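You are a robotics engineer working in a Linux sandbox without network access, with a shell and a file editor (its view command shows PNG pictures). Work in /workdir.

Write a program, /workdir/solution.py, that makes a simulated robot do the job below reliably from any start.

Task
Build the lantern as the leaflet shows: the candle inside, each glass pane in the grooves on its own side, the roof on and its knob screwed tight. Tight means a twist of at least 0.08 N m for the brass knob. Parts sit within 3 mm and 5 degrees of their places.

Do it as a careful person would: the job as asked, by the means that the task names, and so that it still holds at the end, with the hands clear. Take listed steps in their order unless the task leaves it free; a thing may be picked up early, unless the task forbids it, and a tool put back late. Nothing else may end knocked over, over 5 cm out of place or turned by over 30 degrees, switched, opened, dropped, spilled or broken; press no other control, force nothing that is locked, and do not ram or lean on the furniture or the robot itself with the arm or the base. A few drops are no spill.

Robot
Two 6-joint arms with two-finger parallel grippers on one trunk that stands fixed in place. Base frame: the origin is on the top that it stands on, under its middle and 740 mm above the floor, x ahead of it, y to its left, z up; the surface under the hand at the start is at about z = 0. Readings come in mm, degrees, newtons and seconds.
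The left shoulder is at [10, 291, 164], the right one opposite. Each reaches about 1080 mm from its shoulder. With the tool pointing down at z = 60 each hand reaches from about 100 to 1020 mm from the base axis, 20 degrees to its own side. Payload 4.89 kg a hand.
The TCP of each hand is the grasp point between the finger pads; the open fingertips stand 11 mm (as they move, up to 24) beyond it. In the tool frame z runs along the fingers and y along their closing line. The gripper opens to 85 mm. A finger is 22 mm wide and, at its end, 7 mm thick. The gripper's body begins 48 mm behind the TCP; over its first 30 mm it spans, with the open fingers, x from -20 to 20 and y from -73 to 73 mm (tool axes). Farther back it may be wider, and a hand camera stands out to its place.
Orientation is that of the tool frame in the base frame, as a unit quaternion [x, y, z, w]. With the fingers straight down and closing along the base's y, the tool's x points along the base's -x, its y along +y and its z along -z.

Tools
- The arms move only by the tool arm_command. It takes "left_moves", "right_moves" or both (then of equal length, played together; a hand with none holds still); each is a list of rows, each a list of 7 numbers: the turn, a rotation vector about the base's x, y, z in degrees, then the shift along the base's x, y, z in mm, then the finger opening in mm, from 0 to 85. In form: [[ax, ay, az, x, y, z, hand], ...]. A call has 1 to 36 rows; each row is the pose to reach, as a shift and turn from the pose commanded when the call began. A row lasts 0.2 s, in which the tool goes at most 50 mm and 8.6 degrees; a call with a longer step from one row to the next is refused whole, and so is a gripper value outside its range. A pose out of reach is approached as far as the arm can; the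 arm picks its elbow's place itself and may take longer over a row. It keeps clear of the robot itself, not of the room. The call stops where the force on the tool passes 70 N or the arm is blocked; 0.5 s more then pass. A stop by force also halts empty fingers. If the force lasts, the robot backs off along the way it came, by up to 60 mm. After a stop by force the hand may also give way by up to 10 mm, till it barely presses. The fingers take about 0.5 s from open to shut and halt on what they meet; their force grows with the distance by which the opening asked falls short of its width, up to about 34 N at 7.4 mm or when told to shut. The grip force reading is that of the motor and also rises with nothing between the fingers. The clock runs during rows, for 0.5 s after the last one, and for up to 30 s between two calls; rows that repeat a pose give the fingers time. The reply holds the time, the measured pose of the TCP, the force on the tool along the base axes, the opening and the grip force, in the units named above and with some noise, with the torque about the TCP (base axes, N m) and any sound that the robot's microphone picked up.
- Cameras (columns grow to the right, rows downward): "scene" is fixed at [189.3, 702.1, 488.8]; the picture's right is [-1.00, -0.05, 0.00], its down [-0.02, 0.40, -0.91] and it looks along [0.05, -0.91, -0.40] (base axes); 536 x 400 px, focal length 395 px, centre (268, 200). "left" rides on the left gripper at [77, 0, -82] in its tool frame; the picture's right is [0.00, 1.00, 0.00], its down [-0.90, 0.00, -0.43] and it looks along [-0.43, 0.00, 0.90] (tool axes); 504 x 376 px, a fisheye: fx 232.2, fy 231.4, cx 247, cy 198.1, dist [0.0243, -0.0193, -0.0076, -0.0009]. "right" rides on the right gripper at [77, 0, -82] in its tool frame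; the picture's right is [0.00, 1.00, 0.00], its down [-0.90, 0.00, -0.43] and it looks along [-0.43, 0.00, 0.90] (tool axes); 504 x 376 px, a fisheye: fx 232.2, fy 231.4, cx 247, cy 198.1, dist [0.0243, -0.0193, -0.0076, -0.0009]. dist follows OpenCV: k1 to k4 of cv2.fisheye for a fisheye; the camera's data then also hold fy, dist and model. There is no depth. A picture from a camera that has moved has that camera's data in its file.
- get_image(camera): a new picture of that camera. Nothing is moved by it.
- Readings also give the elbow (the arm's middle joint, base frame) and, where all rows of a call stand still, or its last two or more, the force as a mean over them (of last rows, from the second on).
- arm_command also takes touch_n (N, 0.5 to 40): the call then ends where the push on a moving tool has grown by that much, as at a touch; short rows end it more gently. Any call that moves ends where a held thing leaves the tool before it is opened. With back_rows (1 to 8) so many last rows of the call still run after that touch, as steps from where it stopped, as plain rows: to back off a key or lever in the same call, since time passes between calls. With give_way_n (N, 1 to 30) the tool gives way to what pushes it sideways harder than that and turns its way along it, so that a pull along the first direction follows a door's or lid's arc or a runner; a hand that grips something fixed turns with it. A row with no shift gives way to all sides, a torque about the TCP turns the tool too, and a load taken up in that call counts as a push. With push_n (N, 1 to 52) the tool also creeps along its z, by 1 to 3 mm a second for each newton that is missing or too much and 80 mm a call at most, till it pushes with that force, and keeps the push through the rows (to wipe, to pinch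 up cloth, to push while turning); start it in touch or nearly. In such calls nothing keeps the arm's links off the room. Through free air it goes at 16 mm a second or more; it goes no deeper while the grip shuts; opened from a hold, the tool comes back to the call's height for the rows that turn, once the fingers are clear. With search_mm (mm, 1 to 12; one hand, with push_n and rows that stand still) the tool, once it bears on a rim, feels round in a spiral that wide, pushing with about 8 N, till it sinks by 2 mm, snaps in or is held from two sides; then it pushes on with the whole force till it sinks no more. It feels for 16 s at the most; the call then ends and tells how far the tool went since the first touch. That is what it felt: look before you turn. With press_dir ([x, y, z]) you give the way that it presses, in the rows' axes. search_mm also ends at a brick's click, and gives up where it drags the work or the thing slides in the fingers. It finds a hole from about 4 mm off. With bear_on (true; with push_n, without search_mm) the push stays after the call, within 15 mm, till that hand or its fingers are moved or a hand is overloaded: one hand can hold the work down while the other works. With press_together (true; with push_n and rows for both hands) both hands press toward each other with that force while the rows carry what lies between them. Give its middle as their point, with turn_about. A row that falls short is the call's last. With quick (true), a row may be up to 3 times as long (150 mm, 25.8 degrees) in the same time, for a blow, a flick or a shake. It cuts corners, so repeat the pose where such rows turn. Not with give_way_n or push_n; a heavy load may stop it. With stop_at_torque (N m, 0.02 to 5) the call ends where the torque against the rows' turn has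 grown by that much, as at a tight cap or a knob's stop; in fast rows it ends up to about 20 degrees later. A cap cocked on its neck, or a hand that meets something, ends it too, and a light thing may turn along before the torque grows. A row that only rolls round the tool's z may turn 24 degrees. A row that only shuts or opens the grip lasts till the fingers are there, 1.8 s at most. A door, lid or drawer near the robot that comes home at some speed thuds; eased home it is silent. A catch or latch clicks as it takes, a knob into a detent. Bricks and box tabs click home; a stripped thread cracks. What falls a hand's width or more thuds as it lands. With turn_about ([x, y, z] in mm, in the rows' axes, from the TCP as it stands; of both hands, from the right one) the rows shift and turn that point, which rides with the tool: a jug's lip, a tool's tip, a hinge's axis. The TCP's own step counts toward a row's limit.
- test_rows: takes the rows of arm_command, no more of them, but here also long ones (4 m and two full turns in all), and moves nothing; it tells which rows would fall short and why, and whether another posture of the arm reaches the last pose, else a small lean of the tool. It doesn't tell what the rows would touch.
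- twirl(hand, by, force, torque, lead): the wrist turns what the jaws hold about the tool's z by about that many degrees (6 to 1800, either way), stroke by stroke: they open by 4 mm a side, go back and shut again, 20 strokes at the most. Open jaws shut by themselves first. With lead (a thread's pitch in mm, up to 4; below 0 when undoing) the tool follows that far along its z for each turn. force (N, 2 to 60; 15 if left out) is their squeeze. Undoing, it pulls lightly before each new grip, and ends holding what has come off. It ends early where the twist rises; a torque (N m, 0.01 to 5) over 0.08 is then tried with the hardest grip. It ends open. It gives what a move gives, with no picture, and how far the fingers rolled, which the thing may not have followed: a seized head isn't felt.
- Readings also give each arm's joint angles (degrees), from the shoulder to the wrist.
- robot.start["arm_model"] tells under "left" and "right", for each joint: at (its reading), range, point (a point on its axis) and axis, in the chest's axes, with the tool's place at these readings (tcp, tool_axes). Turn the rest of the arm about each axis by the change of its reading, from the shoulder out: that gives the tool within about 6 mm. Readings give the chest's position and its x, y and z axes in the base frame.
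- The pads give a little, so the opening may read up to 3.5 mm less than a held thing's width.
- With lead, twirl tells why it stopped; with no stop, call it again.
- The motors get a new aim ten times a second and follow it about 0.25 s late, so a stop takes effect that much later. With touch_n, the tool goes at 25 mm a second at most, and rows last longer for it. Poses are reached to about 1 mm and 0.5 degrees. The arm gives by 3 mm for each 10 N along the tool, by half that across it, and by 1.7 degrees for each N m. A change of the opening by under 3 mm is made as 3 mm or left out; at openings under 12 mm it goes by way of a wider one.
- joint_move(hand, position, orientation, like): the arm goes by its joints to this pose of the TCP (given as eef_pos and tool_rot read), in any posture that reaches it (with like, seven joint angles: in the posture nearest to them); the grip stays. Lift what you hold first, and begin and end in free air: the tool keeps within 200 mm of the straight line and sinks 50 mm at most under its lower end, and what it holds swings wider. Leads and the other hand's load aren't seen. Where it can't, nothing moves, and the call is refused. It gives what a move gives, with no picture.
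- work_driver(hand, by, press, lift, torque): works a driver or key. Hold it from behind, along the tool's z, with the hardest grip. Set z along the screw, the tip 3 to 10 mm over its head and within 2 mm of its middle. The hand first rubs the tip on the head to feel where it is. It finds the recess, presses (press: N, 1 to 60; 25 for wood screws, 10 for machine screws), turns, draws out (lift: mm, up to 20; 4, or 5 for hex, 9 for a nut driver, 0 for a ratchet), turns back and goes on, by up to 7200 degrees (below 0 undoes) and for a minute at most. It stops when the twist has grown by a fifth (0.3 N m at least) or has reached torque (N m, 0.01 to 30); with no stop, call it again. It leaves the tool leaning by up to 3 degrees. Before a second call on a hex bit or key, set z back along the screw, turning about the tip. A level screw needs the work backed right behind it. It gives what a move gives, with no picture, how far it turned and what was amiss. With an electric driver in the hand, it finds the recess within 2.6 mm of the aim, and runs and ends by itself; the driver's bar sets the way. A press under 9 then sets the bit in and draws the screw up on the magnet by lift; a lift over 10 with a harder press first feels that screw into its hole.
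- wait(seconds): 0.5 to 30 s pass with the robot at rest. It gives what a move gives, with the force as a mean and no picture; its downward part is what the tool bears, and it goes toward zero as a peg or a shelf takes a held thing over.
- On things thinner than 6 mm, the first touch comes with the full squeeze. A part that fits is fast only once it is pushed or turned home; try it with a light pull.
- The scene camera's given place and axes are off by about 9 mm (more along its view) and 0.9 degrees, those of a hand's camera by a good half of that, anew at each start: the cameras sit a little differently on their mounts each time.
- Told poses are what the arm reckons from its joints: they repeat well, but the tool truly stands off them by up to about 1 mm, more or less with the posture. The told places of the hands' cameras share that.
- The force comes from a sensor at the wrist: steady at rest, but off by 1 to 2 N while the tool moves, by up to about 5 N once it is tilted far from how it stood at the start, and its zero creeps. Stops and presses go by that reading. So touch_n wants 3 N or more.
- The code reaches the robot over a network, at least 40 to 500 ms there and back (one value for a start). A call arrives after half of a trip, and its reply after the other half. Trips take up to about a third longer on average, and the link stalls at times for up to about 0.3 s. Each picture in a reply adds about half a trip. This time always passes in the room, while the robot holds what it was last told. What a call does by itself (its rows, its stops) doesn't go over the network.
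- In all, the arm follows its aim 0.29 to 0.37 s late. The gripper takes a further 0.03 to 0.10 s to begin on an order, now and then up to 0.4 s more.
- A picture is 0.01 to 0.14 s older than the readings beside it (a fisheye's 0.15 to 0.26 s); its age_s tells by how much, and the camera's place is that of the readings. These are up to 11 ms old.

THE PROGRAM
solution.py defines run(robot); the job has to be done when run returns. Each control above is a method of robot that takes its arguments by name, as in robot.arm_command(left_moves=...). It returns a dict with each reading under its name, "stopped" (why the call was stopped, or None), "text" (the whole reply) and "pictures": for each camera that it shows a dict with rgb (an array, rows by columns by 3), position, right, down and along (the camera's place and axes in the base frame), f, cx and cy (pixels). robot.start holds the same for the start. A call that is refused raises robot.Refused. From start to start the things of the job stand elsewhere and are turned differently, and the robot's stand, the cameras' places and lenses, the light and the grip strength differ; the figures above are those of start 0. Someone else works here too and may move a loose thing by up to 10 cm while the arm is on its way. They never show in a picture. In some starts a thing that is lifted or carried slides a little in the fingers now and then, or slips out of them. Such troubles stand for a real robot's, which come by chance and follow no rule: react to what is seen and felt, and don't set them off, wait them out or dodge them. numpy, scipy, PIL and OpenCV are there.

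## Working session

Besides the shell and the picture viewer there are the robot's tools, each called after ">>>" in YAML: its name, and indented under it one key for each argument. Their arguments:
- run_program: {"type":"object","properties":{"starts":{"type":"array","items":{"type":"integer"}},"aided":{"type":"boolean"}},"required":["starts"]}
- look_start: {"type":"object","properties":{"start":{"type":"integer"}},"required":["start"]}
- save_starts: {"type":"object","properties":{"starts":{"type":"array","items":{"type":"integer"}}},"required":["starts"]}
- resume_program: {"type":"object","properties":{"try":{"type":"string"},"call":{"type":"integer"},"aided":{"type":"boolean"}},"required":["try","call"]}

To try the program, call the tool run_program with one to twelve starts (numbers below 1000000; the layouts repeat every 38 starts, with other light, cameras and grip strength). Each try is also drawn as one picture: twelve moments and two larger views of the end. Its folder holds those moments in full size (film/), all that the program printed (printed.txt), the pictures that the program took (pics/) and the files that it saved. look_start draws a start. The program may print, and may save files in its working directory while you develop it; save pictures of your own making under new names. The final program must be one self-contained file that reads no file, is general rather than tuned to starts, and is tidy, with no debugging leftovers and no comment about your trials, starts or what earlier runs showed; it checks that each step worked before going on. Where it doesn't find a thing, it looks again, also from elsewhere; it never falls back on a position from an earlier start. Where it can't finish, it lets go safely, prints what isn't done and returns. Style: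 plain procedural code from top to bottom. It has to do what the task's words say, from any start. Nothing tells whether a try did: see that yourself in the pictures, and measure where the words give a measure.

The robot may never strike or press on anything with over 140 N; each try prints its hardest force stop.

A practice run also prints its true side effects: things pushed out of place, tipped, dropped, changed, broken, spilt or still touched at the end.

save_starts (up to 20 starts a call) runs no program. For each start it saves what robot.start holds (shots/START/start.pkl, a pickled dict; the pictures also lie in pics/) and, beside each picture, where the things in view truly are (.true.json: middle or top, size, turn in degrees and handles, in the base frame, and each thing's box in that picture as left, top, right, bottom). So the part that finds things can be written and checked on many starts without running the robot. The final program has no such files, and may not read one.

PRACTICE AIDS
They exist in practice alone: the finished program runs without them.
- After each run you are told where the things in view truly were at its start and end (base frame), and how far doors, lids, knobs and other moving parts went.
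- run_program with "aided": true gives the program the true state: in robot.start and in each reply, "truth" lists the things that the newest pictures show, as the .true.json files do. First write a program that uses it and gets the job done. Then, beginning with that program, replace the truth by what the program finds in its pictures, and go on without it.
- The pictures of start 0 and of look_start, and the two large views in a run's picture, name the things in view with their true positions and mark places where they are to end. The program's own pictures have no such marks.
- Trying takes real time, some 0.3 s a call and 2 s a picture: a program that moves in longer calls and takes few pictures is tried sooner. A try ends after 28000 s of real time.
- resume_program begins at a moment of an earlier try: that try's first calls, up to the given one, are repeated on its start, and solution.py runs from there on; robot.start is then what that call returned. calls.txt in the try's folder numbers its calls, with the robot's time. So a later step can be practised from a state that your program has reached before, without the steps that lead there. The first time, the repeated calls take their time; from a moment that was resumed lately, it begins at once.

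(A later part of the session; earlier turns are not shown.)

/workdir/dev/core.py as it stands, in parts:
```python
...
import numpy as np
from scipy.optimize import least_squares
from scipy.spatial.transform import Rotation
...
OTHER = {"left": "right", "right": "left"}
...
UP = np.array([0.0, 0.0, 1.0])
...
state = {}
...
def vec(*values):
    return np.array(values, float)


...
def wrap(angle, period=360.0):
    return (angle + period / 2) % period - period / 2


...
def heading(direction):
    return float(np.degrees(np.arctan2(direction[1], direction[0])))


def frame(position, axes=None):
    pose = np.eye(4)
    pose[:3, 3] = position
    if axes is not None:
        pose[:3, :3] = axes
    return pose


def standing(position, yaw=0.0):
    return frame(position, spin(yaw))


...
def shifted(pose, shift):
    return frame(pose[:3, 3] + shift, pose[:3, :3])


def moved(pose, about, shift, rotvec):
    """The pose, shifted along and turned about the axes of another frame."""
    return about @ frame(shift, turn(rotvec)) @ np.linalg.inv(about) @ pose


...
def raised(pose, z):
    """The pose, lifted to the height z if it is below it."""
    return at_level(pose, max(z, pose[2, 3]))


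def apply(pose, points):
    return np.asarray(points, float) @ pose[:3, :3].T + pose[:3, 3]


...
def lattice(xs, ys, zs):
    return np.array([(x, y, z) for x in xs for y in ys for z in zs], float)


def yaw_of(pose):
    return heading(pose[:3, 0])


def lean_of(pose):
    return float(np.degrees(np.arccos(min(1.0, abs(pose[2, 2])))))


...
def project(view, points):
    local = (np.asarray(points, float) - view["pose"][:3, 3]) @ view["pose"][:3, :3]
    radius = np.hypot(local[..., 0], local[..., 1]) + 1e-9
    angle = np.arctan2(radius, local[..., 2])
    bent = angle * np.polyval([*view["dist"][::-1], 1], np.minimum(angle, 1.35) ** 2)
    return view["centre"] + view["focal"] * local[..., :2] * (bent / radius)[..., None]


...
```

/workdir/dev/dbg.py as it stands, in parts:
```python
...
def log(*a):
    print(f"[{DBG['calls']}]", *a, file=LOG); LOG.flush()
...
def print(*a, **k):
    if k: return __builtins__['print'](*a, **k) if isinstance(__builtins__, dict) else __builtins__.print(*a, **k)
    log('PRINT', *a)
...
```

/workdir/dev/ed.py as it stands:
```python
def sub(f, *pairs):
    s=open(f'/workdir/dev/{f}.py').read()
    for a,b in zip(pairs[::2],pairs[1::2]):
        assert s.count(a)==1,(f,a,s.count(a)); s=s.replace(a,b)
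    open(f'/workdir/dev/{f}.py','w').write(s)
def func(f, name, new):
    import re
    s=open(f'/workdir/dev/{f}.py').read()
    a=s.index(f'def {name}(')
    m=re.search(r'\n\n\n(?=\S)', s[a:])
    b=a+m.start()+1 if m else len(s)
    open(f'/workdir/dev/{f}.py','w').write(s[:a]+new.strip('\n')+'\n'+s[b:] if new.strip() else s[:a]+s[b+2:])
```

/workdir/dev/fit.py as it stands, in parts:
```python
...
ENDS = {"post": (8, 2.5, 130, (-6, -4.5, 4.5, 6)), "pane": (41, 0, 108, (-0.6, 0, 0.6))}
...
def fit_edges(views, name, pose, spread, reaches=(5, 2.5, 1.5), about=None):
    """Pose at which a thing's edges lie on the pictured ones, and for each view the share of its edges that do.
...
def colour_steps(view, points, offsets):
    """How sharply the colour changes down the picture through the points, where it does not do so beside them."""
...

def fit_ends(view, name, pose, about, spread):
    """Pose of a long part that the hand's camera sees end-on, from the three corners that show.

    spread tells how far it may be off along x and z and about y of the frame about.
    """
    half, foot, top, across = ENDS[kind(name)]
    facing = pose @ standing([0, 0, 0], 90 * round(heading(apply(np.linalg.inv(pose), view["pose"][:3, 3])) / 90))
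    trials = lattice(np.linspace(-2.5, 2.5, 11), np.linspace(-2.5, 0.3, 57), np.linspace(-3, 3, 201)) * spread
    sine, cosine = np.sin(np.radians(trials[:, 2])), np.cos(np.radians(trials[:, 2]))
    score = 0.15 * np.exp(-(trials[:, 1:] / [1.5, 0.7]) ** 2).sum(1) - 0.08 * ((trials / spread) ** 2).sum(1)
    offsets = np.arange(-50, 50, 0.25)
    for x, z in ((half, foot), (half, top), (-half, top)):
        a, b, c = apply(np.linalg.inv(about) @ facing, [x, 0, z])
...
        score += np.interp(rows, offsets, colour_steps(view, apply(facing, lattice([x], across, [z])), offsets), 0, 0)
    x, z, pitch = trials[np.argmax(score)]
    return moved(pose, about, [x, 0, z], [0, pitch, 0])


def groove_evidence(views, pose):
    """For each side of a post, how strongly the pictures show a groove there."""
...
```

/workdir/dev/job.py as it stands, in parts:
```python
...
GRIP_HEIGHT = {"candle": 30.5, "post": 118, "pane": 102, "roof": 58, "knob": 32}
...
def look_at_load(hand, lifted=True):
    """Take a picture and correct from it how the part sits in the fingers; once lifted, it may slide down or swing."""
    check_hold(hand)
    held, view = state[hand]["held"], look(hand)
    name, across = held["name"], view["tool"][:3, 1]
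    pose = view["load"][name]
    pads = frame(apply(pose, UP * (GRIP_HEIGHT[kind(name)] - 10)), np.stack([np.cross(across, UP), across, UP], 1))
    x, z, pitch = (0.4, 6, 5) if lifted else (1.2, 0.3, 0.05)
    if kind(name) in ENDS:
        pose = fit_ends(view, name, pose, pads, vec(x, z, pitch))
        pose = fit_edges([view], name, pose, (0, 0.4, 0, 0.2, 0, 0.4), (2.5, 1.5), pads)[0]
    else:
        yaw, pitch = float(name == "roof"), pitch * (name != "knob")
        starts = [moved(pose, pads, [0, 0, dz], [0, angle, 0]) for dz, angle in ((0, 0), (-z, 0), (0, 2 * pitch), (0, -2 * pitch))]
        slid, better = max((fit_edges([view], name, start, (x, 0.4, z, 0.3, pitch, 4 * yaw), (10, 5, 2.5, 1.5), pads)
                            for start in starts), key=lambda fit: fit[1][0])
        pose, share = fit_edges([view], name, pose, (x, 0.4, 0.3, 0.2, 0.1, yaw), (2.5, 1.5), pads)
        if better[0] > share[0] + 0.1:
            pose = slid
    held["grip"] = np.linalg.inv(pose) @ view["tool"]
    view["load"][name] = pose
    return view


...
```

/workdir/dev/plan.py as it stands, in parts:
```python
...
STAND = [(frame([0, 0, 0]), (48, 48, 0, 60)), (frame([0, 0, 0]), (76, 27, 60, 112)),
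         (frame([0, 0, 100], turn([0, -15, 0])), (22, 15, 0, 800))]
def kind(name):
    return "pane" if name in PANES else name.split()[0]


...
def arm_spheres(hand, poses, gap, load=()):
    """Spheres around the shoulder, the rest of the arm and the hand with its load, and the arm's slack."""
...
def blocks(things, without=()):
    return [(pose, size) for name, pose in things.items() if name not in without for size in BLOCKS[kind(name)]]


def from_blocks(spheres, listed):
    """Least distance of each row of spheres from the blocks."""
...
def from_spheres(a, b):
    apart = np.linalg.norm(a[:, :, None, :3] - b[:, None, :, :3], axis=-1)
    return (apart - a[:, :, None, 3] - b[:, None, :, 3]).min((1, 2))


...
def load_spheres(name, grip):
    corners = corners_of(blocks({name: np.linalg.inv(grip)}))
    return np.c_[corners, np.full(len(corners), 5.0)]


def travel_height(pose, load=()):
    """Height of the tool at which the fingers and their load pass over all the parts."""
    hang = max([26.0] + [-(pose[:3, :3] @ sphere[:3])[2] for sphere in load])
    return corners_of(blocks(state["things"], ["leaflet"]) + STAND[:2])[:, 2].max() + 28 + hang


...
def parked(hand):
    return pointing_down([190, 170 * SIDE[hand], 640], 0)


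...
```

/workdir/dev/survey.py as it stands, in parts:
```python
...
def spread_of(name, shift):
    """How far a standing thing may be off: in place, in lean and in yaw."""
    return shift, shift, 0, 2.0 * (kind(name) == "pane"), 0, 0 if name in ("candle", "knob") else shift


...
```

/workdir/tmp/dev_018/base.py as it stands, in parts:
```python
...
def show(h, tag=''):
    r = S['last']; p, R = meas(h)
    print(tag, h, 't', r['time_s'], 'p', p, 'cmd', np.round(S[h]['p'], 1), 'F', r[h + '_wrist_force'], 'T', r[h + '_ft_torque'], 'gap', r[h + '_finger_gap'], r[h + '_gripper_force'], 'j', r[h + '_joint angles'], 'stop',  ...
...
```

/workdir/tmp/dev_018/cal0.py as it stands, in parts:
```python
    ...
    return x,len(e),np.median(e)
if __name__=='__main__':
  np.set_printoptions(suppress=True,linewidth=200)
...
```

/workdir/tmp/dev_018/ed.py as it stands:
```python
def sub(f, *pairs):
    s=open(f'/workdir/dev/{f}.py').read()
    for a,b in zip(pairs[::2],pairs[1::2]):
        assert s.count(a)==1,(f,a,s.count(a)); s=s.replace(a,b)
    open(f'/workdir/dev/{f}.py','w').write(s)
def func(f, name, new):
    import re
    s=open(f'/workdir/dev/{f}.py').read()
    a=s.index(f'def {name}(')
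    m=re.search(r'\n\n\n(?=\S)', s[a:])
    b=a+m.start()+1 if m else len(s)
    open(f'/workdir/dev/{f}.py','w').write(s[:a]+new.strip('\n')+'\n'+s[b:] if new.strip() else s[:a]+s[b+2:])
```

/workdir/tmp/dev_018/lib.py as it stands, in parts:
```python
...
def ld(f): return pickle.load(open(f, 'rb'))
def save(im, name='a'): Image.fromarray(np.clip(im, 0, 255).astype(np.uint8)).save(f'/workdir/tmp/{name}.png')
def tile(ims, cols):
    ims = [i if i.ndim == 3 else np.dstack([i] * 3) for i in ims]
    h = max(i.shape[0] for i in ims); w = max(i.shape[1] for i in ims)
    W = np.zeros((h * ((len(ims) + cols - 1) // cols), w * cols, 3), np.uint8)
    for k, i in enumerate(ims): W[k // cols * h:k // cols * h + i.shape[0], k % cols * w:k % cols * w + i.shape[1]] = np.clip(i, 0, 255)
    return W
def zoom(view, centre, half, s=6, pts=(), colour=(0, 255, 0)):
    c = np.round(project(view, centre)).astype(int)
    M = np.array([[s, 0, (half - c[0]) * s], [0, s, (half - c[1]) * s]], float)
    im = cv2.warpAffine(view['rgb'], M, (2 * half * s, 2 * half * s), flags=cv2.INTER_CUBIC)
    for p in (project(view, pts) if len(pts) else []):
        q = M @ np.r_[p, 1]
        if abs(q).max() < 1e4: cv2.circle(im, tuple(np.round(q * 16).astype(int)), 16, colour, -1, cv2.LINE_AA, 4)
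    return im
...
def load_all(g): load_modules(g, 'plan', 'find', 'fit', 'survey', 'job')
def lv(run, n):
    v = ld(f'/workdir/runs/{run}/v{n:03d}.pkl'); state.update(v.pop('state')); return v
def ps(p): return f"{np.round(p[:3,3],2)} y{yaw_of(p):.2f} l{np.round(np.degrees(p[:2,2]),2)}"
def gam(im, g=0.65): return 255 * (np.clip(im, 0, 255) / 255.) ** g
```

```bash
cd /workdir && cut -c1-250 runs/026_start57/log.txt
```

```text
[3] 0 r t522.0 p[106.8, 121.4, 217.9] F[-0.1, 0.0, -0.4] T[0.01, -0.01, 0.01] gap 2.9 [([62.0, 122.0, 69.0], -1.0, 0), ([154.0, 121.0, 69.0], 89.0, 2), ([106.0, 121.0, 170.0], -1.0, 0)]
[6] -1 r t524.3 p[107.2, 119.8, 216.4] F[-0.5, -0.1, -0.3] T[0.03, -0.02, 0.02] gap 2.9 [([62.0, 121.0, 69.0], -1.0, 1), ([154.0, 121.0, 69.0], 89.0, 2), ([106.0, 120.0, 169.0], -1.0, 0)]
[9] -2 r t526.6 p[106.7, 119.3, 216.1] F[-0.5, 0.0, -0.7] T[0.02, -0.04, 0.02] gap 2.9 [([62.0, 121.0, 69.0], -1.0, 1), ([154.0, 121.0, 69.0], 89.0, 2), ([106.0, 119.0, 168.0], -1.0, 0)]
[12] -3 r t529.0 p[107.0, 117.9, 215.0] F[-0.4, 0.5, -0.5] T[0.04, 0.0, 0.01] gap 2.9 [([62.0, 120.0, 69.0], -1.0, 2), ([154.0, 121.0, 69.0], 89.0, 2), ([106.0, 118.0, 167.0], -1.0, 0)]
[15] -1 r t531.5 p[106.6, 119.5, 213.7] F[-0.5, 0.1, -0.8] T[-0.01, -0.04, 0.02] gap 2.9 [([62.0, 121.0, 69.0], -1.0, 1), ([154.0, 121.0, 69.0], 89.0, 2), ([106.0, 119.0, 166.0], -1.0, 0)]
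[18] 0 r t533.8 p[107.0, 121.2, 212.8] F[-0.5, -0.1, -0.6] T[0.02, -0.04, 0.01] gap 2.9 [([62.0, 122.0, 69.0], -1.0, 1), ([154.0, 121.0, 69.0], 89.0, 2), ([106.0, 121.0, 165.0], -1.0, 0)]
[21] 1 r t536.1 p[107.4, 121.9, 212.3] F[-0.8, -0.2, -0.8] T[0.04, -0.03, 0.02] gap 2.9 [([62.0, 122.0, 69.0], -1.0, 0), ([154.0, 121.0, 69.0], 89.0, 2), ([106.0, 122.0, 165.0], -1.0, 0)]
[24] 2 r t538.5 p[107.0, 123.1, 210.9] F[-0.4, -0.4, -0.7] T[0.05, -0.07, 0.02] gap 2.9 [([62.0, 123.0, 69.0], -1.0, 0), ([152.0, 121.0, 69.0], 89.0, 0), ([106.0, 123.0, 163.0], -1.0, 0)]
[27] 3 r t540.8 p[107.6, 123.8, 209.8] F[-0.5, -0.5, -0.7] T[0.06, -0.08, 0.02] gap 2.9 [([62.0, 123.0, 69.0], -1.0, 1), ([152.0, 122.0, 69.0], 89.0, 0), ([107.0, 124.0, 162.0], -1.0, 0)]
[30] 0 r t543.5 p[107.0, 121.1, 208.7] F[-0.3, -0.1, -1.0] T[0.02, -0.06, 0.02] gap 2.9 [([62.0, 122.0, 69.0], -1.0, 1), ([152.0, 121.0, 69.0], 89.0, 1), ([106.0, 121.0, 161.0], -1.0, 0)]
```

```bash
cd /workdir
cat > dev/mkends.py <<'E'
from lib import *
import sys,os
load_all(globals())
TN = {'post': 'grooved post', 'pane': 'glass pane'}
H={'post': 65, 'pane': 54}
D=[]
for pat in sys.argv[1:]:
  for d in sorted(glob.glob(f'/workdir/runs/{pat}_start*')):
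    first={}; count={}
    for f in sorted(glob.glob(d+'/v*.pkl')):
        v=ld(f); st=v.pop('state')
        if not v['load']: continue
        (name,pose),=v['load'].items()
        if kind(name) not in TN: continue
        if abs(pose[2,3]-6)<2: first[name]=None; count[name]=0; v0=v; continue
        if name not in first: continue
        if first[name] is None: first[name]=st[v['hand']]['held']['grip']
        count[name]+=1
        if count[name]>2: continue
        pose=v['tool']@np.linalg.inv(first[name]); c=apply(pose,UP*H[kind(name)])
        T=[t for t in v['truth'] or [] if t['name']==TN[kind(name)]]
        if not T: continue
        t=min(T,key=lambda t:np.linalg.norm(c-t['centre']))
        e=(t['centre']-c)
        if np.linalg.norm(e[:2])>2.5 or abs(t['tilt']-lean_of(pose))>1.2: print('skip',d[-7:],v['id'],name,e,t['tilt'],round(lean_of(pose),1)); continue
        if abs(e[2])>1.5: pose=shifted(pose,e[2]*UP)
        v.pop('picture'); v['truth']=None
        D.append((os.path.basename(d),name,v,pose,e[2]))
pickle.dump(D,open('/workdir/tmp/ends.pkl','wb')); print(len(D))
E
python dev/mkends.py 022 023
```

```text
skip start58 28 post 1 [-10.46   0.83   1.26] 19 0.3
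skip start58 29 post 1 [-19.83   2.51   0.96] 24 13.2
238
```

```bash
cd /workdir && cat > dev/ev.py <<'E'
from lib import *
load_all(globals())
D=ld('/workdir/tmp/ends.pkl')
def evidence(view,name,pose,about):
    half, foot, top, across = ENDS[kind(name)]
    facing = pose @ standing([0, 0, 0], 90 * round(heading(apply(np.linalg.inv(pose), view["pose"][:3, 3])) / 90))
    offsets = np.arange(-30, 30, 0.25); out=[]
    for x, z in ((half, foot), (half, top), (-half, top)):
        out.append((apply(np.linalg.inv(about) @ facing, [x, 0, z]),colour_steps(view, apply(facing, lattice([x], across, [z])), offsets)))
    return out
def run(W,spread,bonus,quad,mix,show=False):
    trials = lattice([-0.6,0,0.6], np.linspace(-12, 1, 27), np.linspace(-6, 6, 49))
    sine, cosine = np.sin(np.radians(trials[:, 2])), np.cos(np.radians(trials[:, 2]))
    prior = bonus[0]*np.exp(-(trials[:,1]/1.5)**2)+bonus[1]*np.exp(-(trials[:,2]/0.7)**2) - quad * ((trials / spread) ** 2).sum(1)
    res={}
    for key,name,view,pose,p0,pads,ev,case in CASES:
        score=prior.copy()
        if case not in ROWS.setdefault(key,{}):
            rr=[]
            for (a,b,c),steps in ev:
                corners = np.stack([trials[:, 0] + a * cosine + c * sine, b + 0 * sine, trials[:, 1] + c * cosine - a * sine], 1)
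                rows = (project(view, apply(pads, corners)) - project(view, apply(pads, [a, b, c])))[:, 1]
                rr.append(np.interp(rows, np.arange(-30, 30, 0.25), steps, 0, 0))
            ROWS[key][case]=np.array(rr,np.float32)
        score=score+np.array(W[kind(name)])@ROWS[key][case]
        x,z,p=trials[np.argmax(score)]
        r=moved(p0,pads,[x,0,z],[0,p,0]); e=(r-pose)[:3,3]@pads[:3,:3]
        res.setdefault((kind(name),case),[]).append((e[0],e[2]))
    s=''
    for k,e in sorted(res.items()):
        e=np.abs(e); s+=f"{k[0]}{k[1]}: x>1.2 {np.mean(e[:,0]>1.2):.2f} x>2.5 {np.mean(e[:,0]>2.5):.2f} z>2.5 {np.mean(e[:,1]>2.5):.2f} | "
    return s
ROWS={}; CASES=[]
for i,(r,name,view,pose,dz) in enumerate(D):
    across=view['tool'][:3,1]
    pads = frame(apply(pose, UP * (GRIP_HEIGHT[kind(name)] - 10)), np.stack([np.cross(across, UP), across, UP], 1))
    for case,(z,p) in (('0',(0,0)),('z',(5,0)),('p',(0,3 if i%2 else -3))):
        p0=moved(pose,pads,[0,0,z],[0,p,0]); CASES.append((i,name,view,pose,p0,pads,evidence(view,name,p0,pads),case))
if __name__=='__main__':
  for W in ({'post':(1,1,1),'pane':(1,1,1)},{'post':(0.7,1,1),'pane':(1,1,0.5)},{'post':(1,1,0.5),'pane':(1,1,0)}):
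    for spread,bonus in (((0.4,6,5),(.15,.15)),((0.4,6,2.5),(.1,.25)),((0.4,6,2.5),(.05,.4))):
        print(W,spread,bonus); print('   ',run(W,vec(*spread),bonus,0.08,0).replace('| post0','\n    post0'))
E
python dev/ev.py
```

```text
{'post': (1, 1, 1), 'pane': (1, 1, 1)} (0.4, 6, 5) (0.15, 0.15)
    pane0: x>1.2 0.03 x>2.5 0.00 z>2.5 0.01 | panep: x>1.2 0.08 x>2.5 0.00 z>2.5 0.01 | panez: x>1.2 0.11 x>2.5 0.07 z>2.5 0.08 
    post0: x>1.2 0.16 x>2.5 0.05 z>2.5 0.00 | postp: x>1.2 0.41 x>2.5 0.20 z>2.5 0.01 | postz: x>1.2 0.17 x>2.5 0.04 z>2.5 0.08 | 
{'post': (1, 1, 1), 'pane': (1, 1, 1)} (0.4, 6, 2.5) (0.1, 0.25)
    pane0: x>1.2 0.02 x>2.5 0.00 z>2.5 0.01 | panep: x>1.2 0.12 x>2.5 0.03 z>2.5 0.02 | panez: x>1.2 0.07 x>2.5 0.05 z>2.5 0.05 
    post0: x>1.2 0.09 x>2.5 0.02 z>2.5 0.00 | postp: x>1.2 0.58 x>2.5 0.40 z>2.5 0.02 | postz: x>1.2 0.08 x>2.5 0.01 z>2.5 0.05 | 
{'post': (1, 1, 1), 'pane': (1, 1, 1)} (0.4, 6, 2.5) (0.05, 0.4)
    pane0: x>1.2 0.00 x>2.5 0.00 z>2.5 0.00 | panep: x>1.2 0.13 x>2.5 0.06 z>2.5 0.02 | panez: x>1.2 0.04 x>2.5 0.04 z>2.5 0.04 
    post0: x>1.2 0.04 x>2.5 0.01 z>2.5 0.00 | postp: x>1.2 0.70 x>2.5 0.55 z>2.5 0.02 | postz: x>1.2 0.03 x>2.5 0.01 z>2.5 0.03 | 
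{'post': (0.7, 1, 1), 'pane': (1, 1, 0.5)} (0.4, 6, 5) (0.15, 0.15)
    pane0: x>1.2 0.04 x>2.5 0.00 z>2.5 0.00 | panep: x>1.2 0.09 x>2.5 0.02 z>2.5 0.02 | panez: x>1.2 0.10 x>2.5 0.06 z>2.5 0.07 
    post0: x>1.2 0.12 x>2.5 0.05 z>2.5 0.00 | postp: x>1.2 0.55 x>2.5 0.34 z>2.5 0.01 | postz: x>1.2 0.14 x>2.5 0.04 z>2.5 0.06 | 
{'post': (0.7, 1, 1), 'pane': (1, 1, 0.5)} (0.4, 6, 2.5) (0.1, 0.25)
    pane0: x>1.2 0.04 x>2.5 0.00 z>2.5 0.00 | panep: x>1.2 0.12 x>2.5 0.05 z>2.5 0.01 | panez: x>1.2 0.06 x>2.5 0.03 z>2.5 0.04 
    post0: x>1.2 0.05 x>2.5 0.01 z>2.5 0.00 | postp: x>1.2 0.75 x>2.5 0.60 z>2.5 0.02 | postz: x>1.2 0.04 x>2.5 0.01 z>2.5 0.05 | 
{'post': (0.7, 1, 1), 'pane': (1, 1, 0.5)} (0.4, 6, 2.5) (0.05, 0.4)
    pane0: x>1.2 0.00 x>2.5 0.00 z>2.5 0.00 | panep: x>1.2 0.15 x>2.5 0.10 z>2.5 0.02 | panez: x>1.2 0.03 x>2.5 0.02 z>2.5 0.04 
    post0: x>1.2 0.01 x>2.5 0.00 z>2.5 0.00 | postp: x>1.2 0.86 x>2.5 0.74 z>2.5 0.02 | postz: x>1.2 0.00 x>2.5 0.00 z>2.5 0.03 | 
{'post': (1, 1, 0.5), 'pane': (1, 1, 0)} (0.4, 6, 5) (0.15, 0.15)
    pane0: x>1.2 0.05 x>2.5 0.01 z>2.5 0.01 | panep: x>1.2 0.14 x>2.5 0.03 z>2.5 0.03 | panez: x>1.2 0.10 x>2.5 0.05 z>2.5 0.09 
    post0: x>1.2 0.18 x>2.5 0.05 z>2.5 0.00 | postp: x>1.2 0.35 x>2.5 0.16 z>2.5 0.01 | postz: x>1.2 0.19 x>2.5 0.02 z>2.5 0.42 | 
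{'post': (1, 1, 0.5), 'pane': (1, 1, 0)} (0.4, 6, 2.5) (0.1, 0.25)
    pane0: x>1.2 0.04 x>2.5 0.00 z>2.5 0.00 | panep: x>1.2 0.17 x>2.5 0.11 z>2.5 0.05 | panez: x>1.2 0.04 x>2.5 0.02 z>2.5 0.06 
    post0: x>1.2 0.08 x>2.5 0.01 z>2.5 0.00 | postp: x>1.2 0.45 x>2.5 0.30 z>2.5 0.01 | postz: x>1.2 0.05 x>2.5 0.00 z>2.5 0.30 | 
{'post': (1, 1, 0.5), 'pane': (1, 1, 0)} (0.4, 6, 2.5) (0.05, 0.4)
    pane0: x>1.2 0.02 x>2.5 0.00 z>2.5 0.01 | panep: x>1.2 0.35 x>2.5 0.29 z>2.5 0.16 | panez: x>1.2 0.01 x>2.5 0.01 z>2.5 0.05 
    post0: x>1.2 0.02 x>2.5 0.01 z>2.5 0.00 | postp: x>1.2 0.65 x>2.5 0.53 z>2.5 0.02 | postz: x>1.2 0.00 x>2.5 0.00 z>2.5 0.20 | 
```

```bash
cd /workdir && cat > dev/t.py <<'E'
from lib import *
load_all(globals())
D=ld('/workdir/tmp/ends.pkl'); ims=[]
for r,name,view,pose,dz in [d for d in D if kind(d[1])=='post'][::5][:24]:
    half, foot, top, across = ENDS[kind(name)]
    facing = pose @ standing([0, 0, 0], 90 * round(heading(apply(np.linalg.inv(pose), view["pose"][:3, 3])) / 90))
    pts=apply(facing, lattice([half], across, [foot])); off=np.arange(-20,20,0.25)
    im=np.ascontiguousarray(gam(zoom(view,pts.mean(0),20,4,pts)).astype(np.uint8)); st=colour_steps(view,pts,off)
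    cv2.polylines(im,[np.c_[st*30,(off+20)*4].astype(np.int32)],False,(255,0,0),1); ims.append(im)
save(tile(ims,8))
E
python dev/t.py
```

```text
(no output)
```

View /workdir/tmp/a.png

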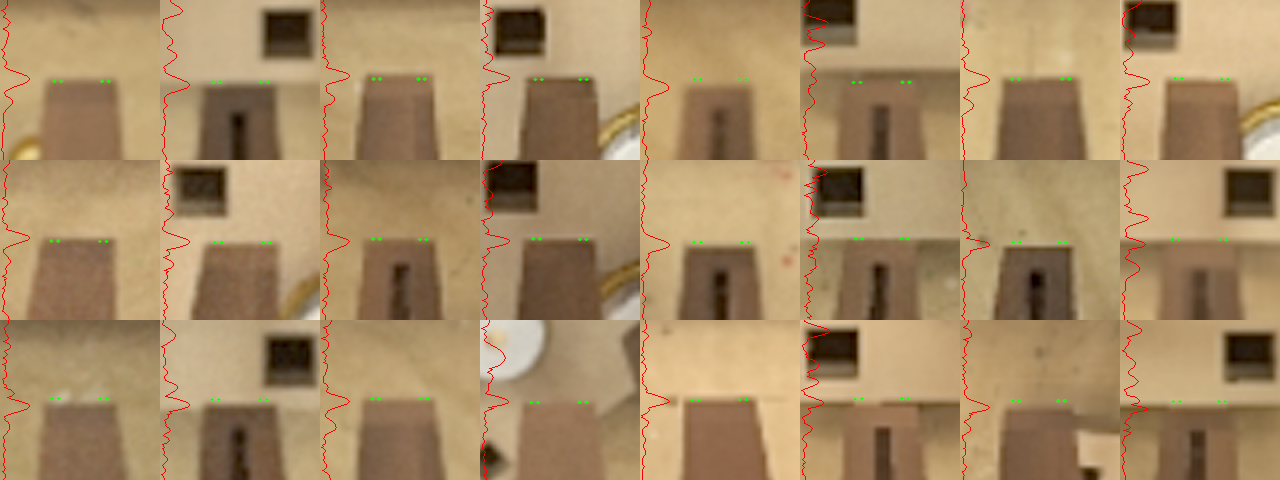

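```bash
cd /workdir && cat > dev/t.py <<'E'
import ev
from ev import *
base=list(CASES)
for blur in (0,4,7):
  ROWS.clear()
  CASES[:]=[(a,b,c,d,e,f,[(p,cv2.GaussianBlur(s[:,None],(1,41),blur)[:,0] if k and blur else s) for k,(p,s) in enumerate(evv)],h) for a,b,c,d,e,f,evv,h in base]
  for W in ({'post':(1.5,1,1),'pane':(1.5,1,1)},{'post':(2,1,1),'pane':(2,1.5,0.7)}):
    for spread,bonus in (((0.4,6,2.5),(.1,.25)),((0.4,6,2.5),(.05,.4))):
        print(blur,W,spread,bonus); print('   ',run(W,vec(*spread),bonus,0.08,0).replace('| post0','\n    post0'))
E
python dev/t.py | sed 's/x>1.2 //g; s/x>2.5 //g; s/z>2.5 //g' | paste - - - | sed 's/  */ /g'
```

```text
0 {'post': (1.5, 1, 1), 'pane': (1.5, 1, 1)} (0.4, 6, 2.5) (0.1, 0.25)	 pane0: 0.05 0.00 0.01 | panep: 0.09 0.03 0.02 | panez: 0.09 0.05 0.05 	 post0: 0.14 0.04 0.00 | postp: 0.39 0.20 0.02 | postz: 0.14 0.02 0.06 | 
0 {'post': (1.5, 1, 1), 'pane': (1.5, 1, 1)} (0.4, 6, 2.5) (0.05, 0.4)	 pane0: 0.04 0.00 0.00 | panep: 0.12 0.06 0.02 | panez: 0.06 0.03 0.04 	 post0: 0.08 0.02 0.00 | postp: 0.44 0.24 0.02 | postz: 0.05 0.01 0.04 | 
0 {'post': (2, 1, 1), 'pane': (2, 1.5, 0.7)} (0.4, 6, 2.5) (0.1, 0.25)	 pane0: 0.06 0.01 0.01 | panep: 0.13 0.03 0.02 | panez: 0.08 0.03 0.04 	 post0: 0.16 0.05 0.00 | postp: 0.33 0.10 0.02 | postz: 0.17 0.04 0.06 | 
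0 {'post': (2, 1, 1), 'pane': (2, 1.5, 0.7)} (0.4, 6, 2.5) (0.05, 0.4)	 pane0: 0.05 0.00 0.00 | panep: 0.13 0.04 0.02 | panez: 0.07 0.03 0.04 	 post0: 0.11 0.02 0.00 | postp: 0.38 0.17 0.02 | postz: 0.10 0.02 0.05 | 
4 {'post': (1.5, 1, 1), 'pane': (1.5, 1, 1)} (0.4, 6, 2.5) (0.1, 0.25)	 pane0: 0.04 0.00 0.00 | panep: 0.12 0.04 0.02 | panez: 0.07 0.03 0.04 	 post0: 0.10 0.02 0.00 | postp: 0.30 0.13 0.01 | postz: 0.10 0.02 0.05 | 
4 {'post': (1.5, 1, 1), 'pane': (1.5, 1, 1)} (0.4, 6, 2.5) (0.05, 0.4)	 pane0: 0.04 0.00 0.00 | panep: 0.15 0.07 0.02 | panez: 0.05 0.02 0.02 	 post0: 0.07 0.01 0.00 | postp: 0.34 0.18 0.01 | postz: 0.04 0.01 0.04 | 
4 {'post': (2, 1, 1), 'pane': (2, 1.5, 0.7)} (0.4, 6, 2.5) (0.1, 0.25)	 pane0: 0.05 0.01 0.01 | panep: 0.13 0.03 0.02 | panez: 0.08 0.03 0.04 	 post0: 0.16 0.04 0.00 | postp: 0.27 0.08 0.01 | postz: 0.12 0.02 0.05 | 
4 {'post': (2, 1, 1), 'pane': (2, 1.5, 0.7)} (0.4, 6, 2.5) (0.05, 0.4)	 pane0: 0.04 0.00 0.00 | panep: 0.13 0.04 0.03 | panez: 0.06 0.03 0.03 	 post0: 0.09 0.01 0.00 | postp: 0.30 0.11 0.01 | postz: 0.06 0.01 0.05 | 
7 {'post': (1.5, 1, 1), 'pane': (1.5, 1, 1)} (0.4, 6, 2.5) (0.1, 0.25)	 pane0: 0.04 0.00 0.00 | panep: 0.14 0.06 0.01 | panez: 0.06 0.03 0.05 	 post0: 0.10 0.02 0.00 | postp: 0.26 0.07 0.00 | postz: 0.05 0.01 0.06 | 
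7 {'post': (1.5, 1, 1), 'pane': (1.5, 1, 1)} (0.4, 6, 2.5) (0.05, 0.4)	 pane0: 0.03 0.00 0.00 | panep: 0.18 0.10 0.02 | panez: 0.03 0.01 0.03 	 post0: 0.05 0.01 0.00 | postp: 0.28 0.13 0.00 | postz: 0.02 0.00 0.07 | 
7 {'post': (2, 1, 1), 'pane': (2, 1.5, 0.7)} (0.4, 6, 2.5) (0.1, 0.25)	 pane0: 0.07 0.01 0.01 | panep: 0.15 0.05 0.01 | panez: 0.07 0.03 0.04 	 post0: 0.12 0.02 0.00 | postp: 0.25 0.06 0.00 | postz: 0.09 0.02 0.06 | 
7 {'post': (2, 1, 1), 'pane': (2, 1.5, 0.7)} (0.4, 6, 2.5) (0.05, 0.4)	 pane0: 0.05 0.01 0.01 | panep: 0.14 0.06 0.02 | panez: 0.05 0.02 0.02 	 post0: 0.07 0.01 0.00 | postp: 0.26 0.07 0.00 | postz: 0.02 0.00 0.08 | 
```

```bash
cd /workdir && cat > dev/t.py <<'E'
from ed import *
func('fit','fit_ends','''
def fit_ends(view, name, pose, about, spread):
    """Pose of a long part that the hand's camera sees end-on, from the three corners that show.

    spread tells how far it may be off along x and z and about y of the frame about.
    """
    half, foot, top, across = ENDS[kind(name)]
    facing = pose @ standing([0, 0, 0], 90 * round(heading(apply(np.linalg.inv(pose), view["pose"][:3, 3])) / 90))
    trials = lattice(np.linspace(-2.5, 2.5, 21), np.linspace(-2, 0.2, 45), np.linspace(-2.5, 2.5, 81)) * spread
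    sine, cosine = np.sin(np.radians(trials[:, 2])), np.cos(np.radians(trials[:, 2]))
    score = np.exp(-(trials[:, 1:] / [1.5, 0.7]) ** 2) @ [0.05, 0.4] - 0.08 * ((trials / spread) ** 2).sum(1)
    offsets = np.arange(-30, 30, 0.25)
    for x, z, weight, blur in ((half, foot, 1.7, 0.1), (half, top, 1, 7), (-half, top, 1, 7)):
        a, b, c = apply(np.linalg.inv(about) @ facing, [x, 0, z])
        corners = np.stack([trials[:, 0] + a * cosine + c * sine, b + 0 * sine, trials[:, 1] + c * cosine - a * sine], 1)
        rows = (project(view, apply(about, corners)) - project(view, apply(about, [a, b, c])))[:, 1]
        steps = gaussian_filter1d(colour_steps(view, apply(facing, lattice([x], across, [z])), offsets), blur)
        score += weight * np.interp(rows, offsets, steps, 0, 0)
    x, z, pitch = trials[np.argmax(score)]
    return moved(pose, about, [x, 0, z], [0, pitch, 0])
''')
sub('core','from scipy.optimize','from scipy.ndimage import gaussian_filter1d\nfrom scipy.optimize')
sub('job','pose = fit_ends(view, name, pose, pads, vec(x, z, pitch))','pose = fit_ends(view, name, pose, pads, vec(x, z, pitch / 2))')
E
python dev/t.py; python dev/ends.py 022 023 | tail -12; cat > dev/t.py <<'E'
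from lib import *
load_all(globals())
def parts(hand, poses, gap, without=(), load=()):
    upper, lower, tool, slack = arm_spheres(hand, np.array(poses), gap, load)
    neighbour = np.concatenate(arm_spheres(OTHER[hand], parked(OTHER[hand])[None], 85)[:3], 1)
    arm = np.concatenate([upper[:, 4:], lower], 1)
    return np.array([slack, from_blocks(arm, blocks(state["things"]) + STAND) - 4,
                   from_blocks(tool, blocks(state["things"], without) + STAND),
                   from_spheres(tool, upper) - 18, from_spheres(np.concatenate([arm, tool], 1), neighbour) - 20]).T
for run in ('023_start56','023_start62','023_start63'):
    f=sorted(glob.glob(f'/workdir/runs/{run}/v*.pkl'))
    for g in f[::-1]:
        v=lv(run,int(g[-7:-4]))
        if v['load'] and (abs(list(v['load'].values())[0][2,3])<8 or run[-2:]=='62'): break
    h=v['hand']; held=state[h]['held']; name=held['name']; load=load_spheres(name,held['grip'])
    print(run,h,name,v['id'],ps(state[h]['aim']),'other',ps(state[OTHER[h]]['aim']))
    print(parts(h,[state[h]['aim'],raised(state[h]['aim'],travel_height(state[h]['aim'],load))],16,load=load))
E
python dev/t.py; grep -B8 -m1 "no free way" runs/023_start62/log.txt | cut -c1-150;  grep -B3 -m1 "no free way" runs/023_start56/log.txt | cut -c1-150
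```

```text
023_start61 135 green err [-0.62  1.73 16.88] tilt 1.5 7 moved [ 0.06 -0.21 -0.31]
023_start61 136 green err [-0.67  2.46 16.24] tilt 0.7 7 moved [ 0.04  0.23 -0.61]
023_start61 137 green err [-0.68  2.38 16.2 ] tilt 1.3 7 moved [-0.   -0.17 -0.  ]
023_start63 59 yellow err [-1.72 -0.64  1.52] tilt 0.5 0 moved [-0.   -0.36 -0.  ]
023_start64 58 yellow err [-0.99 -0.23  3.55] tilt 0.5 1 moved [ 0.42 -0.15  3.6 ]
023_start64 59 yellow err [-1.58 -0.94  2.65] tilt 0.2 0 moved [-0.11 -0.05 -1.2 ]
023_start65 52 red err [-0.87 -0.34  3.21] tilt 0.4 0 moved [0.33 0.37 8.7 ]
023_start65 53 red err [-1.16  0.77  2.41] tilt 0.4 0 moved [ 0.21  0.08 -0.9 ]
023_start65 58 yellow err [-0.51 -0.9   2.11] tilt 0.5 0 moved [0.61 0.06 1.8 ]
023_start66 70 blue err [-1.67 -0.39  1.26] tilt 0.1 0 moved [ 0.5  -0.09  1.2 ]
384 [-0.26  0.64  0.64  0.16] [[ 0.72  0.66  0.83  0.39]
 [ 4.7   1.72 17.98  4.96]]
023_start56 left post 1 27 [ 403.01 -361.92  124.  ] y104.43 l[-0.  0.] other [ 190. -170.  640.] y180.00 l[0. 0.]
[[ 41.61 106.57  -5.   357.37 194.94]
 [-14.02  96.3   37.64 287.63 127.13]]
023_start62 left post 4 56 [263.22  61.79 279.81] y-50.45 l[-0.15 -0.27] other [ 190. -170.  640.] y-180.00 l[0. 0.]
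[[  0.48 132.75  23.   295.01 155.9 ]
 [  0.48 132.75  23.   295.01 155.9 ]]
023_start63 left roof 75 [  69.71 -204.99   57.59] y4.07 l[-14.79  -1.05] other [ 190. -170.  640.] y-180.00 l[0. 0.]
[[117.04 105.23  96.67 380.51  23.55]
 [117.04 140.88 127.47 384.63 -41.6 ]]
[211]   fit post 4 v[44] s2 q[0.98] d[-0.13  0.67  0.  ] r[0.   0.   1.79] [ 396.8  -191.36    6.  ] y3.76 l[0. 0.] | err [-0.2 -0.4  0. ] yaw -0.2 ti
[211]   grooves [0.13 0.05 1.03 3.67]
[216]   ends post 4 v45 d[-0.   0.1] pitch 0.0 | err [-0.2 -0.4  0.1] yaw -0.2 tilt 0
[216]   fit post 4 v[45] s0 q[0.9] d[ 0.    0.35 -0.  ] r[-0.04 -0.   -0.02] [ 396.94 -191.82    6.09] y-176.23 l[-0.06  0.05] | err [-0.1 -0.8  0.1] 
[217] PUT left grip [  0.09  -0.42 117.81] y-179.98 l[-0.11  0.04]
[222]   ends post 4 v46 d[ 0.2 -0. ] pitch -0.0 | err [-0.8 -0.5  0.2] yaw -0.6 tilt 0
[222]   fit post 4 v[46] s0 q[0.7] d[ 0.   -0.14  0.  ] r[-0.18 -0.    0.03] [262.46  61.26 162.19] y129.46 l[-0.26  0.15] | err [-0.8 -0.6  0.2] yaw 
[222]   fit base v[46] s4 q[0.94] d[ 0.08 -0.1   0.  ] r[0.   0.   0.13] [254.69 -22.45   0.  ] y39.52 l[0. 0.] | err [ 0.7 -0.5 -0. ] yaw 0.5 tilt 0
[222] PRINT post 4: no free way for the left arm
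[110]   ends post 1 v27 d[-0.6  0.1] pitch 0.0 | err [-0.8  0.7  0.1] yaw 0.4 tilt 0
[110]   fit post 1 v[27] s0 q[0.36] d[-0.7  0.   0. ] r[ 0.    0.14 -0.1 ] [ 403.99 -361.16    6.09] y-165.67 l[-0.25 -0.01] | err [-0.3  0.8  0.1] ya
[111] PUT left grip [  0.41   0.12 117.91] y-89.90 l[ 0.14 -0.06]
[111] PRINT post 1: no free way for the left arm
```

```bash
cd /workdir && cat > dev/t.py <<'E'
from lib import *
import re,os
load_all(globals())
E=[]
for d in sorted(glob.glob('/workdir/runs/02[23]_start*')):
    L=open(d+'/log.txt').read(); run=os.path.basename(d)
    for name,a in re.findall(r'TAKE (post \d).*\n.*\n.*fit post \d v\[(\d+)\].*\n.*fit post \d v\[\d+\].*\n.*grooves',L):
        a=int(a); v2=lv(run,a+1); p1=state['things'][name]; v1=lv(run,a); p0=state['things'][name]
        T=[t for t in v2['truth'] if t['name']=='grooved post']; t=min(T,key=lambda t:np.linalg.norm(p1[:2,3]-t['centre'][:2]))
        if t['tilt']>3: continue
        err=lambda p:wrap(yaw_of(p)-t['yaw'],90)
        fits=[fit_edges([v1,v2],name,p1@standing([0,0,0],y),spread_of(name,4),(5,2.5,1.5)) for y in (0,18,36,-18,-36)]
        pj,q=max(fits,key=lambda f:f[1].mean())
        pl,ql=fit_edges([v2],name,pj,spread_of(name,2))
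        po,qo=fit_edges([v2],name,p1,spread_of(name,2))
        E.append([err(p0),err(p1),err(pj),err(pl),err(po),q.mean(),ql[0]])
        if np.abs(E[-1][:5]).max()>4 or ql[0]<0.6: print(run,name,a,np.array(E[-1]),np.round(sorted(f[1].mean() for f in fits),2))
E=np.array(E); print(len(E),np.percentile(np.abs(E),[5,50,90,99],0))
E
python dev/t.py
```

```text
022_start50 post 3 47 [-6.    1.68  2.03  0.64  0.57  0.92  0.98] [0.48 0.49 0.68 0.73 0.92]
022_start51 post 3 37 [0.14 1.11 4.74 1.83 0.99 0.77 0.93] [0.45 0.47 0.51 0.76 0.77]
022_start51 post 4 43 [0.27 0.77 4.66 1.1  0.16 0.83 0.96] [0.47 0.5  0.61 0.82 0.83]
022_start52 post 4 43 [ 4.12 -1.4   1.42  1.1  -0.17  0.93  0.97] [0.35 0.53 0.66 0.87 0.93]
023_start57 post 1 25 [ 7.24 -1.32  0.2   0.03 -0.43  0.93  0.93] [0.4  0.5  0.7  0.82 0.93]
023_start58 post 1 25 [-0.61 17.89  0.82  0.95 17.38  0.73  0.69] [0.44 0.5  0.51 0.65 0.73]
023_start64 post 1 25 [3.55 1.43 4.57 2.07 1.38 0.83 0.92] [0.47 0.5  0.51 0.81 0.83]
023_start64 post 4 43 [12.9  -2.12 -1.37  0.4   0.14  0.91  0.98] [0.49 0.53 0.72 0.81 0.91]
023_start66 post 2 31 [-4.08  2.09  2.08  0.76  0.78  0.91  0.92] [0.48 0.48 0.64 0.86 0.91]
023_start66 post 3 37 [9.68 2.48 2.15 0.06 0.12 0.92 0.98] [0.53 0.54 0.67 0.85 0.92]
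66 [[ 0.08  0.25  0.43  0.07  0.07  0.8   0.86]
 [ 1.04  1.39  1.44  0.63  0.56  0.9   0.93]
 [ 3.7   2.55  2.95  1.14  1.31  0.93  0.98]
 [10.81  8.67  4.69  1.91  7.16  0.98  1.  ]]
```

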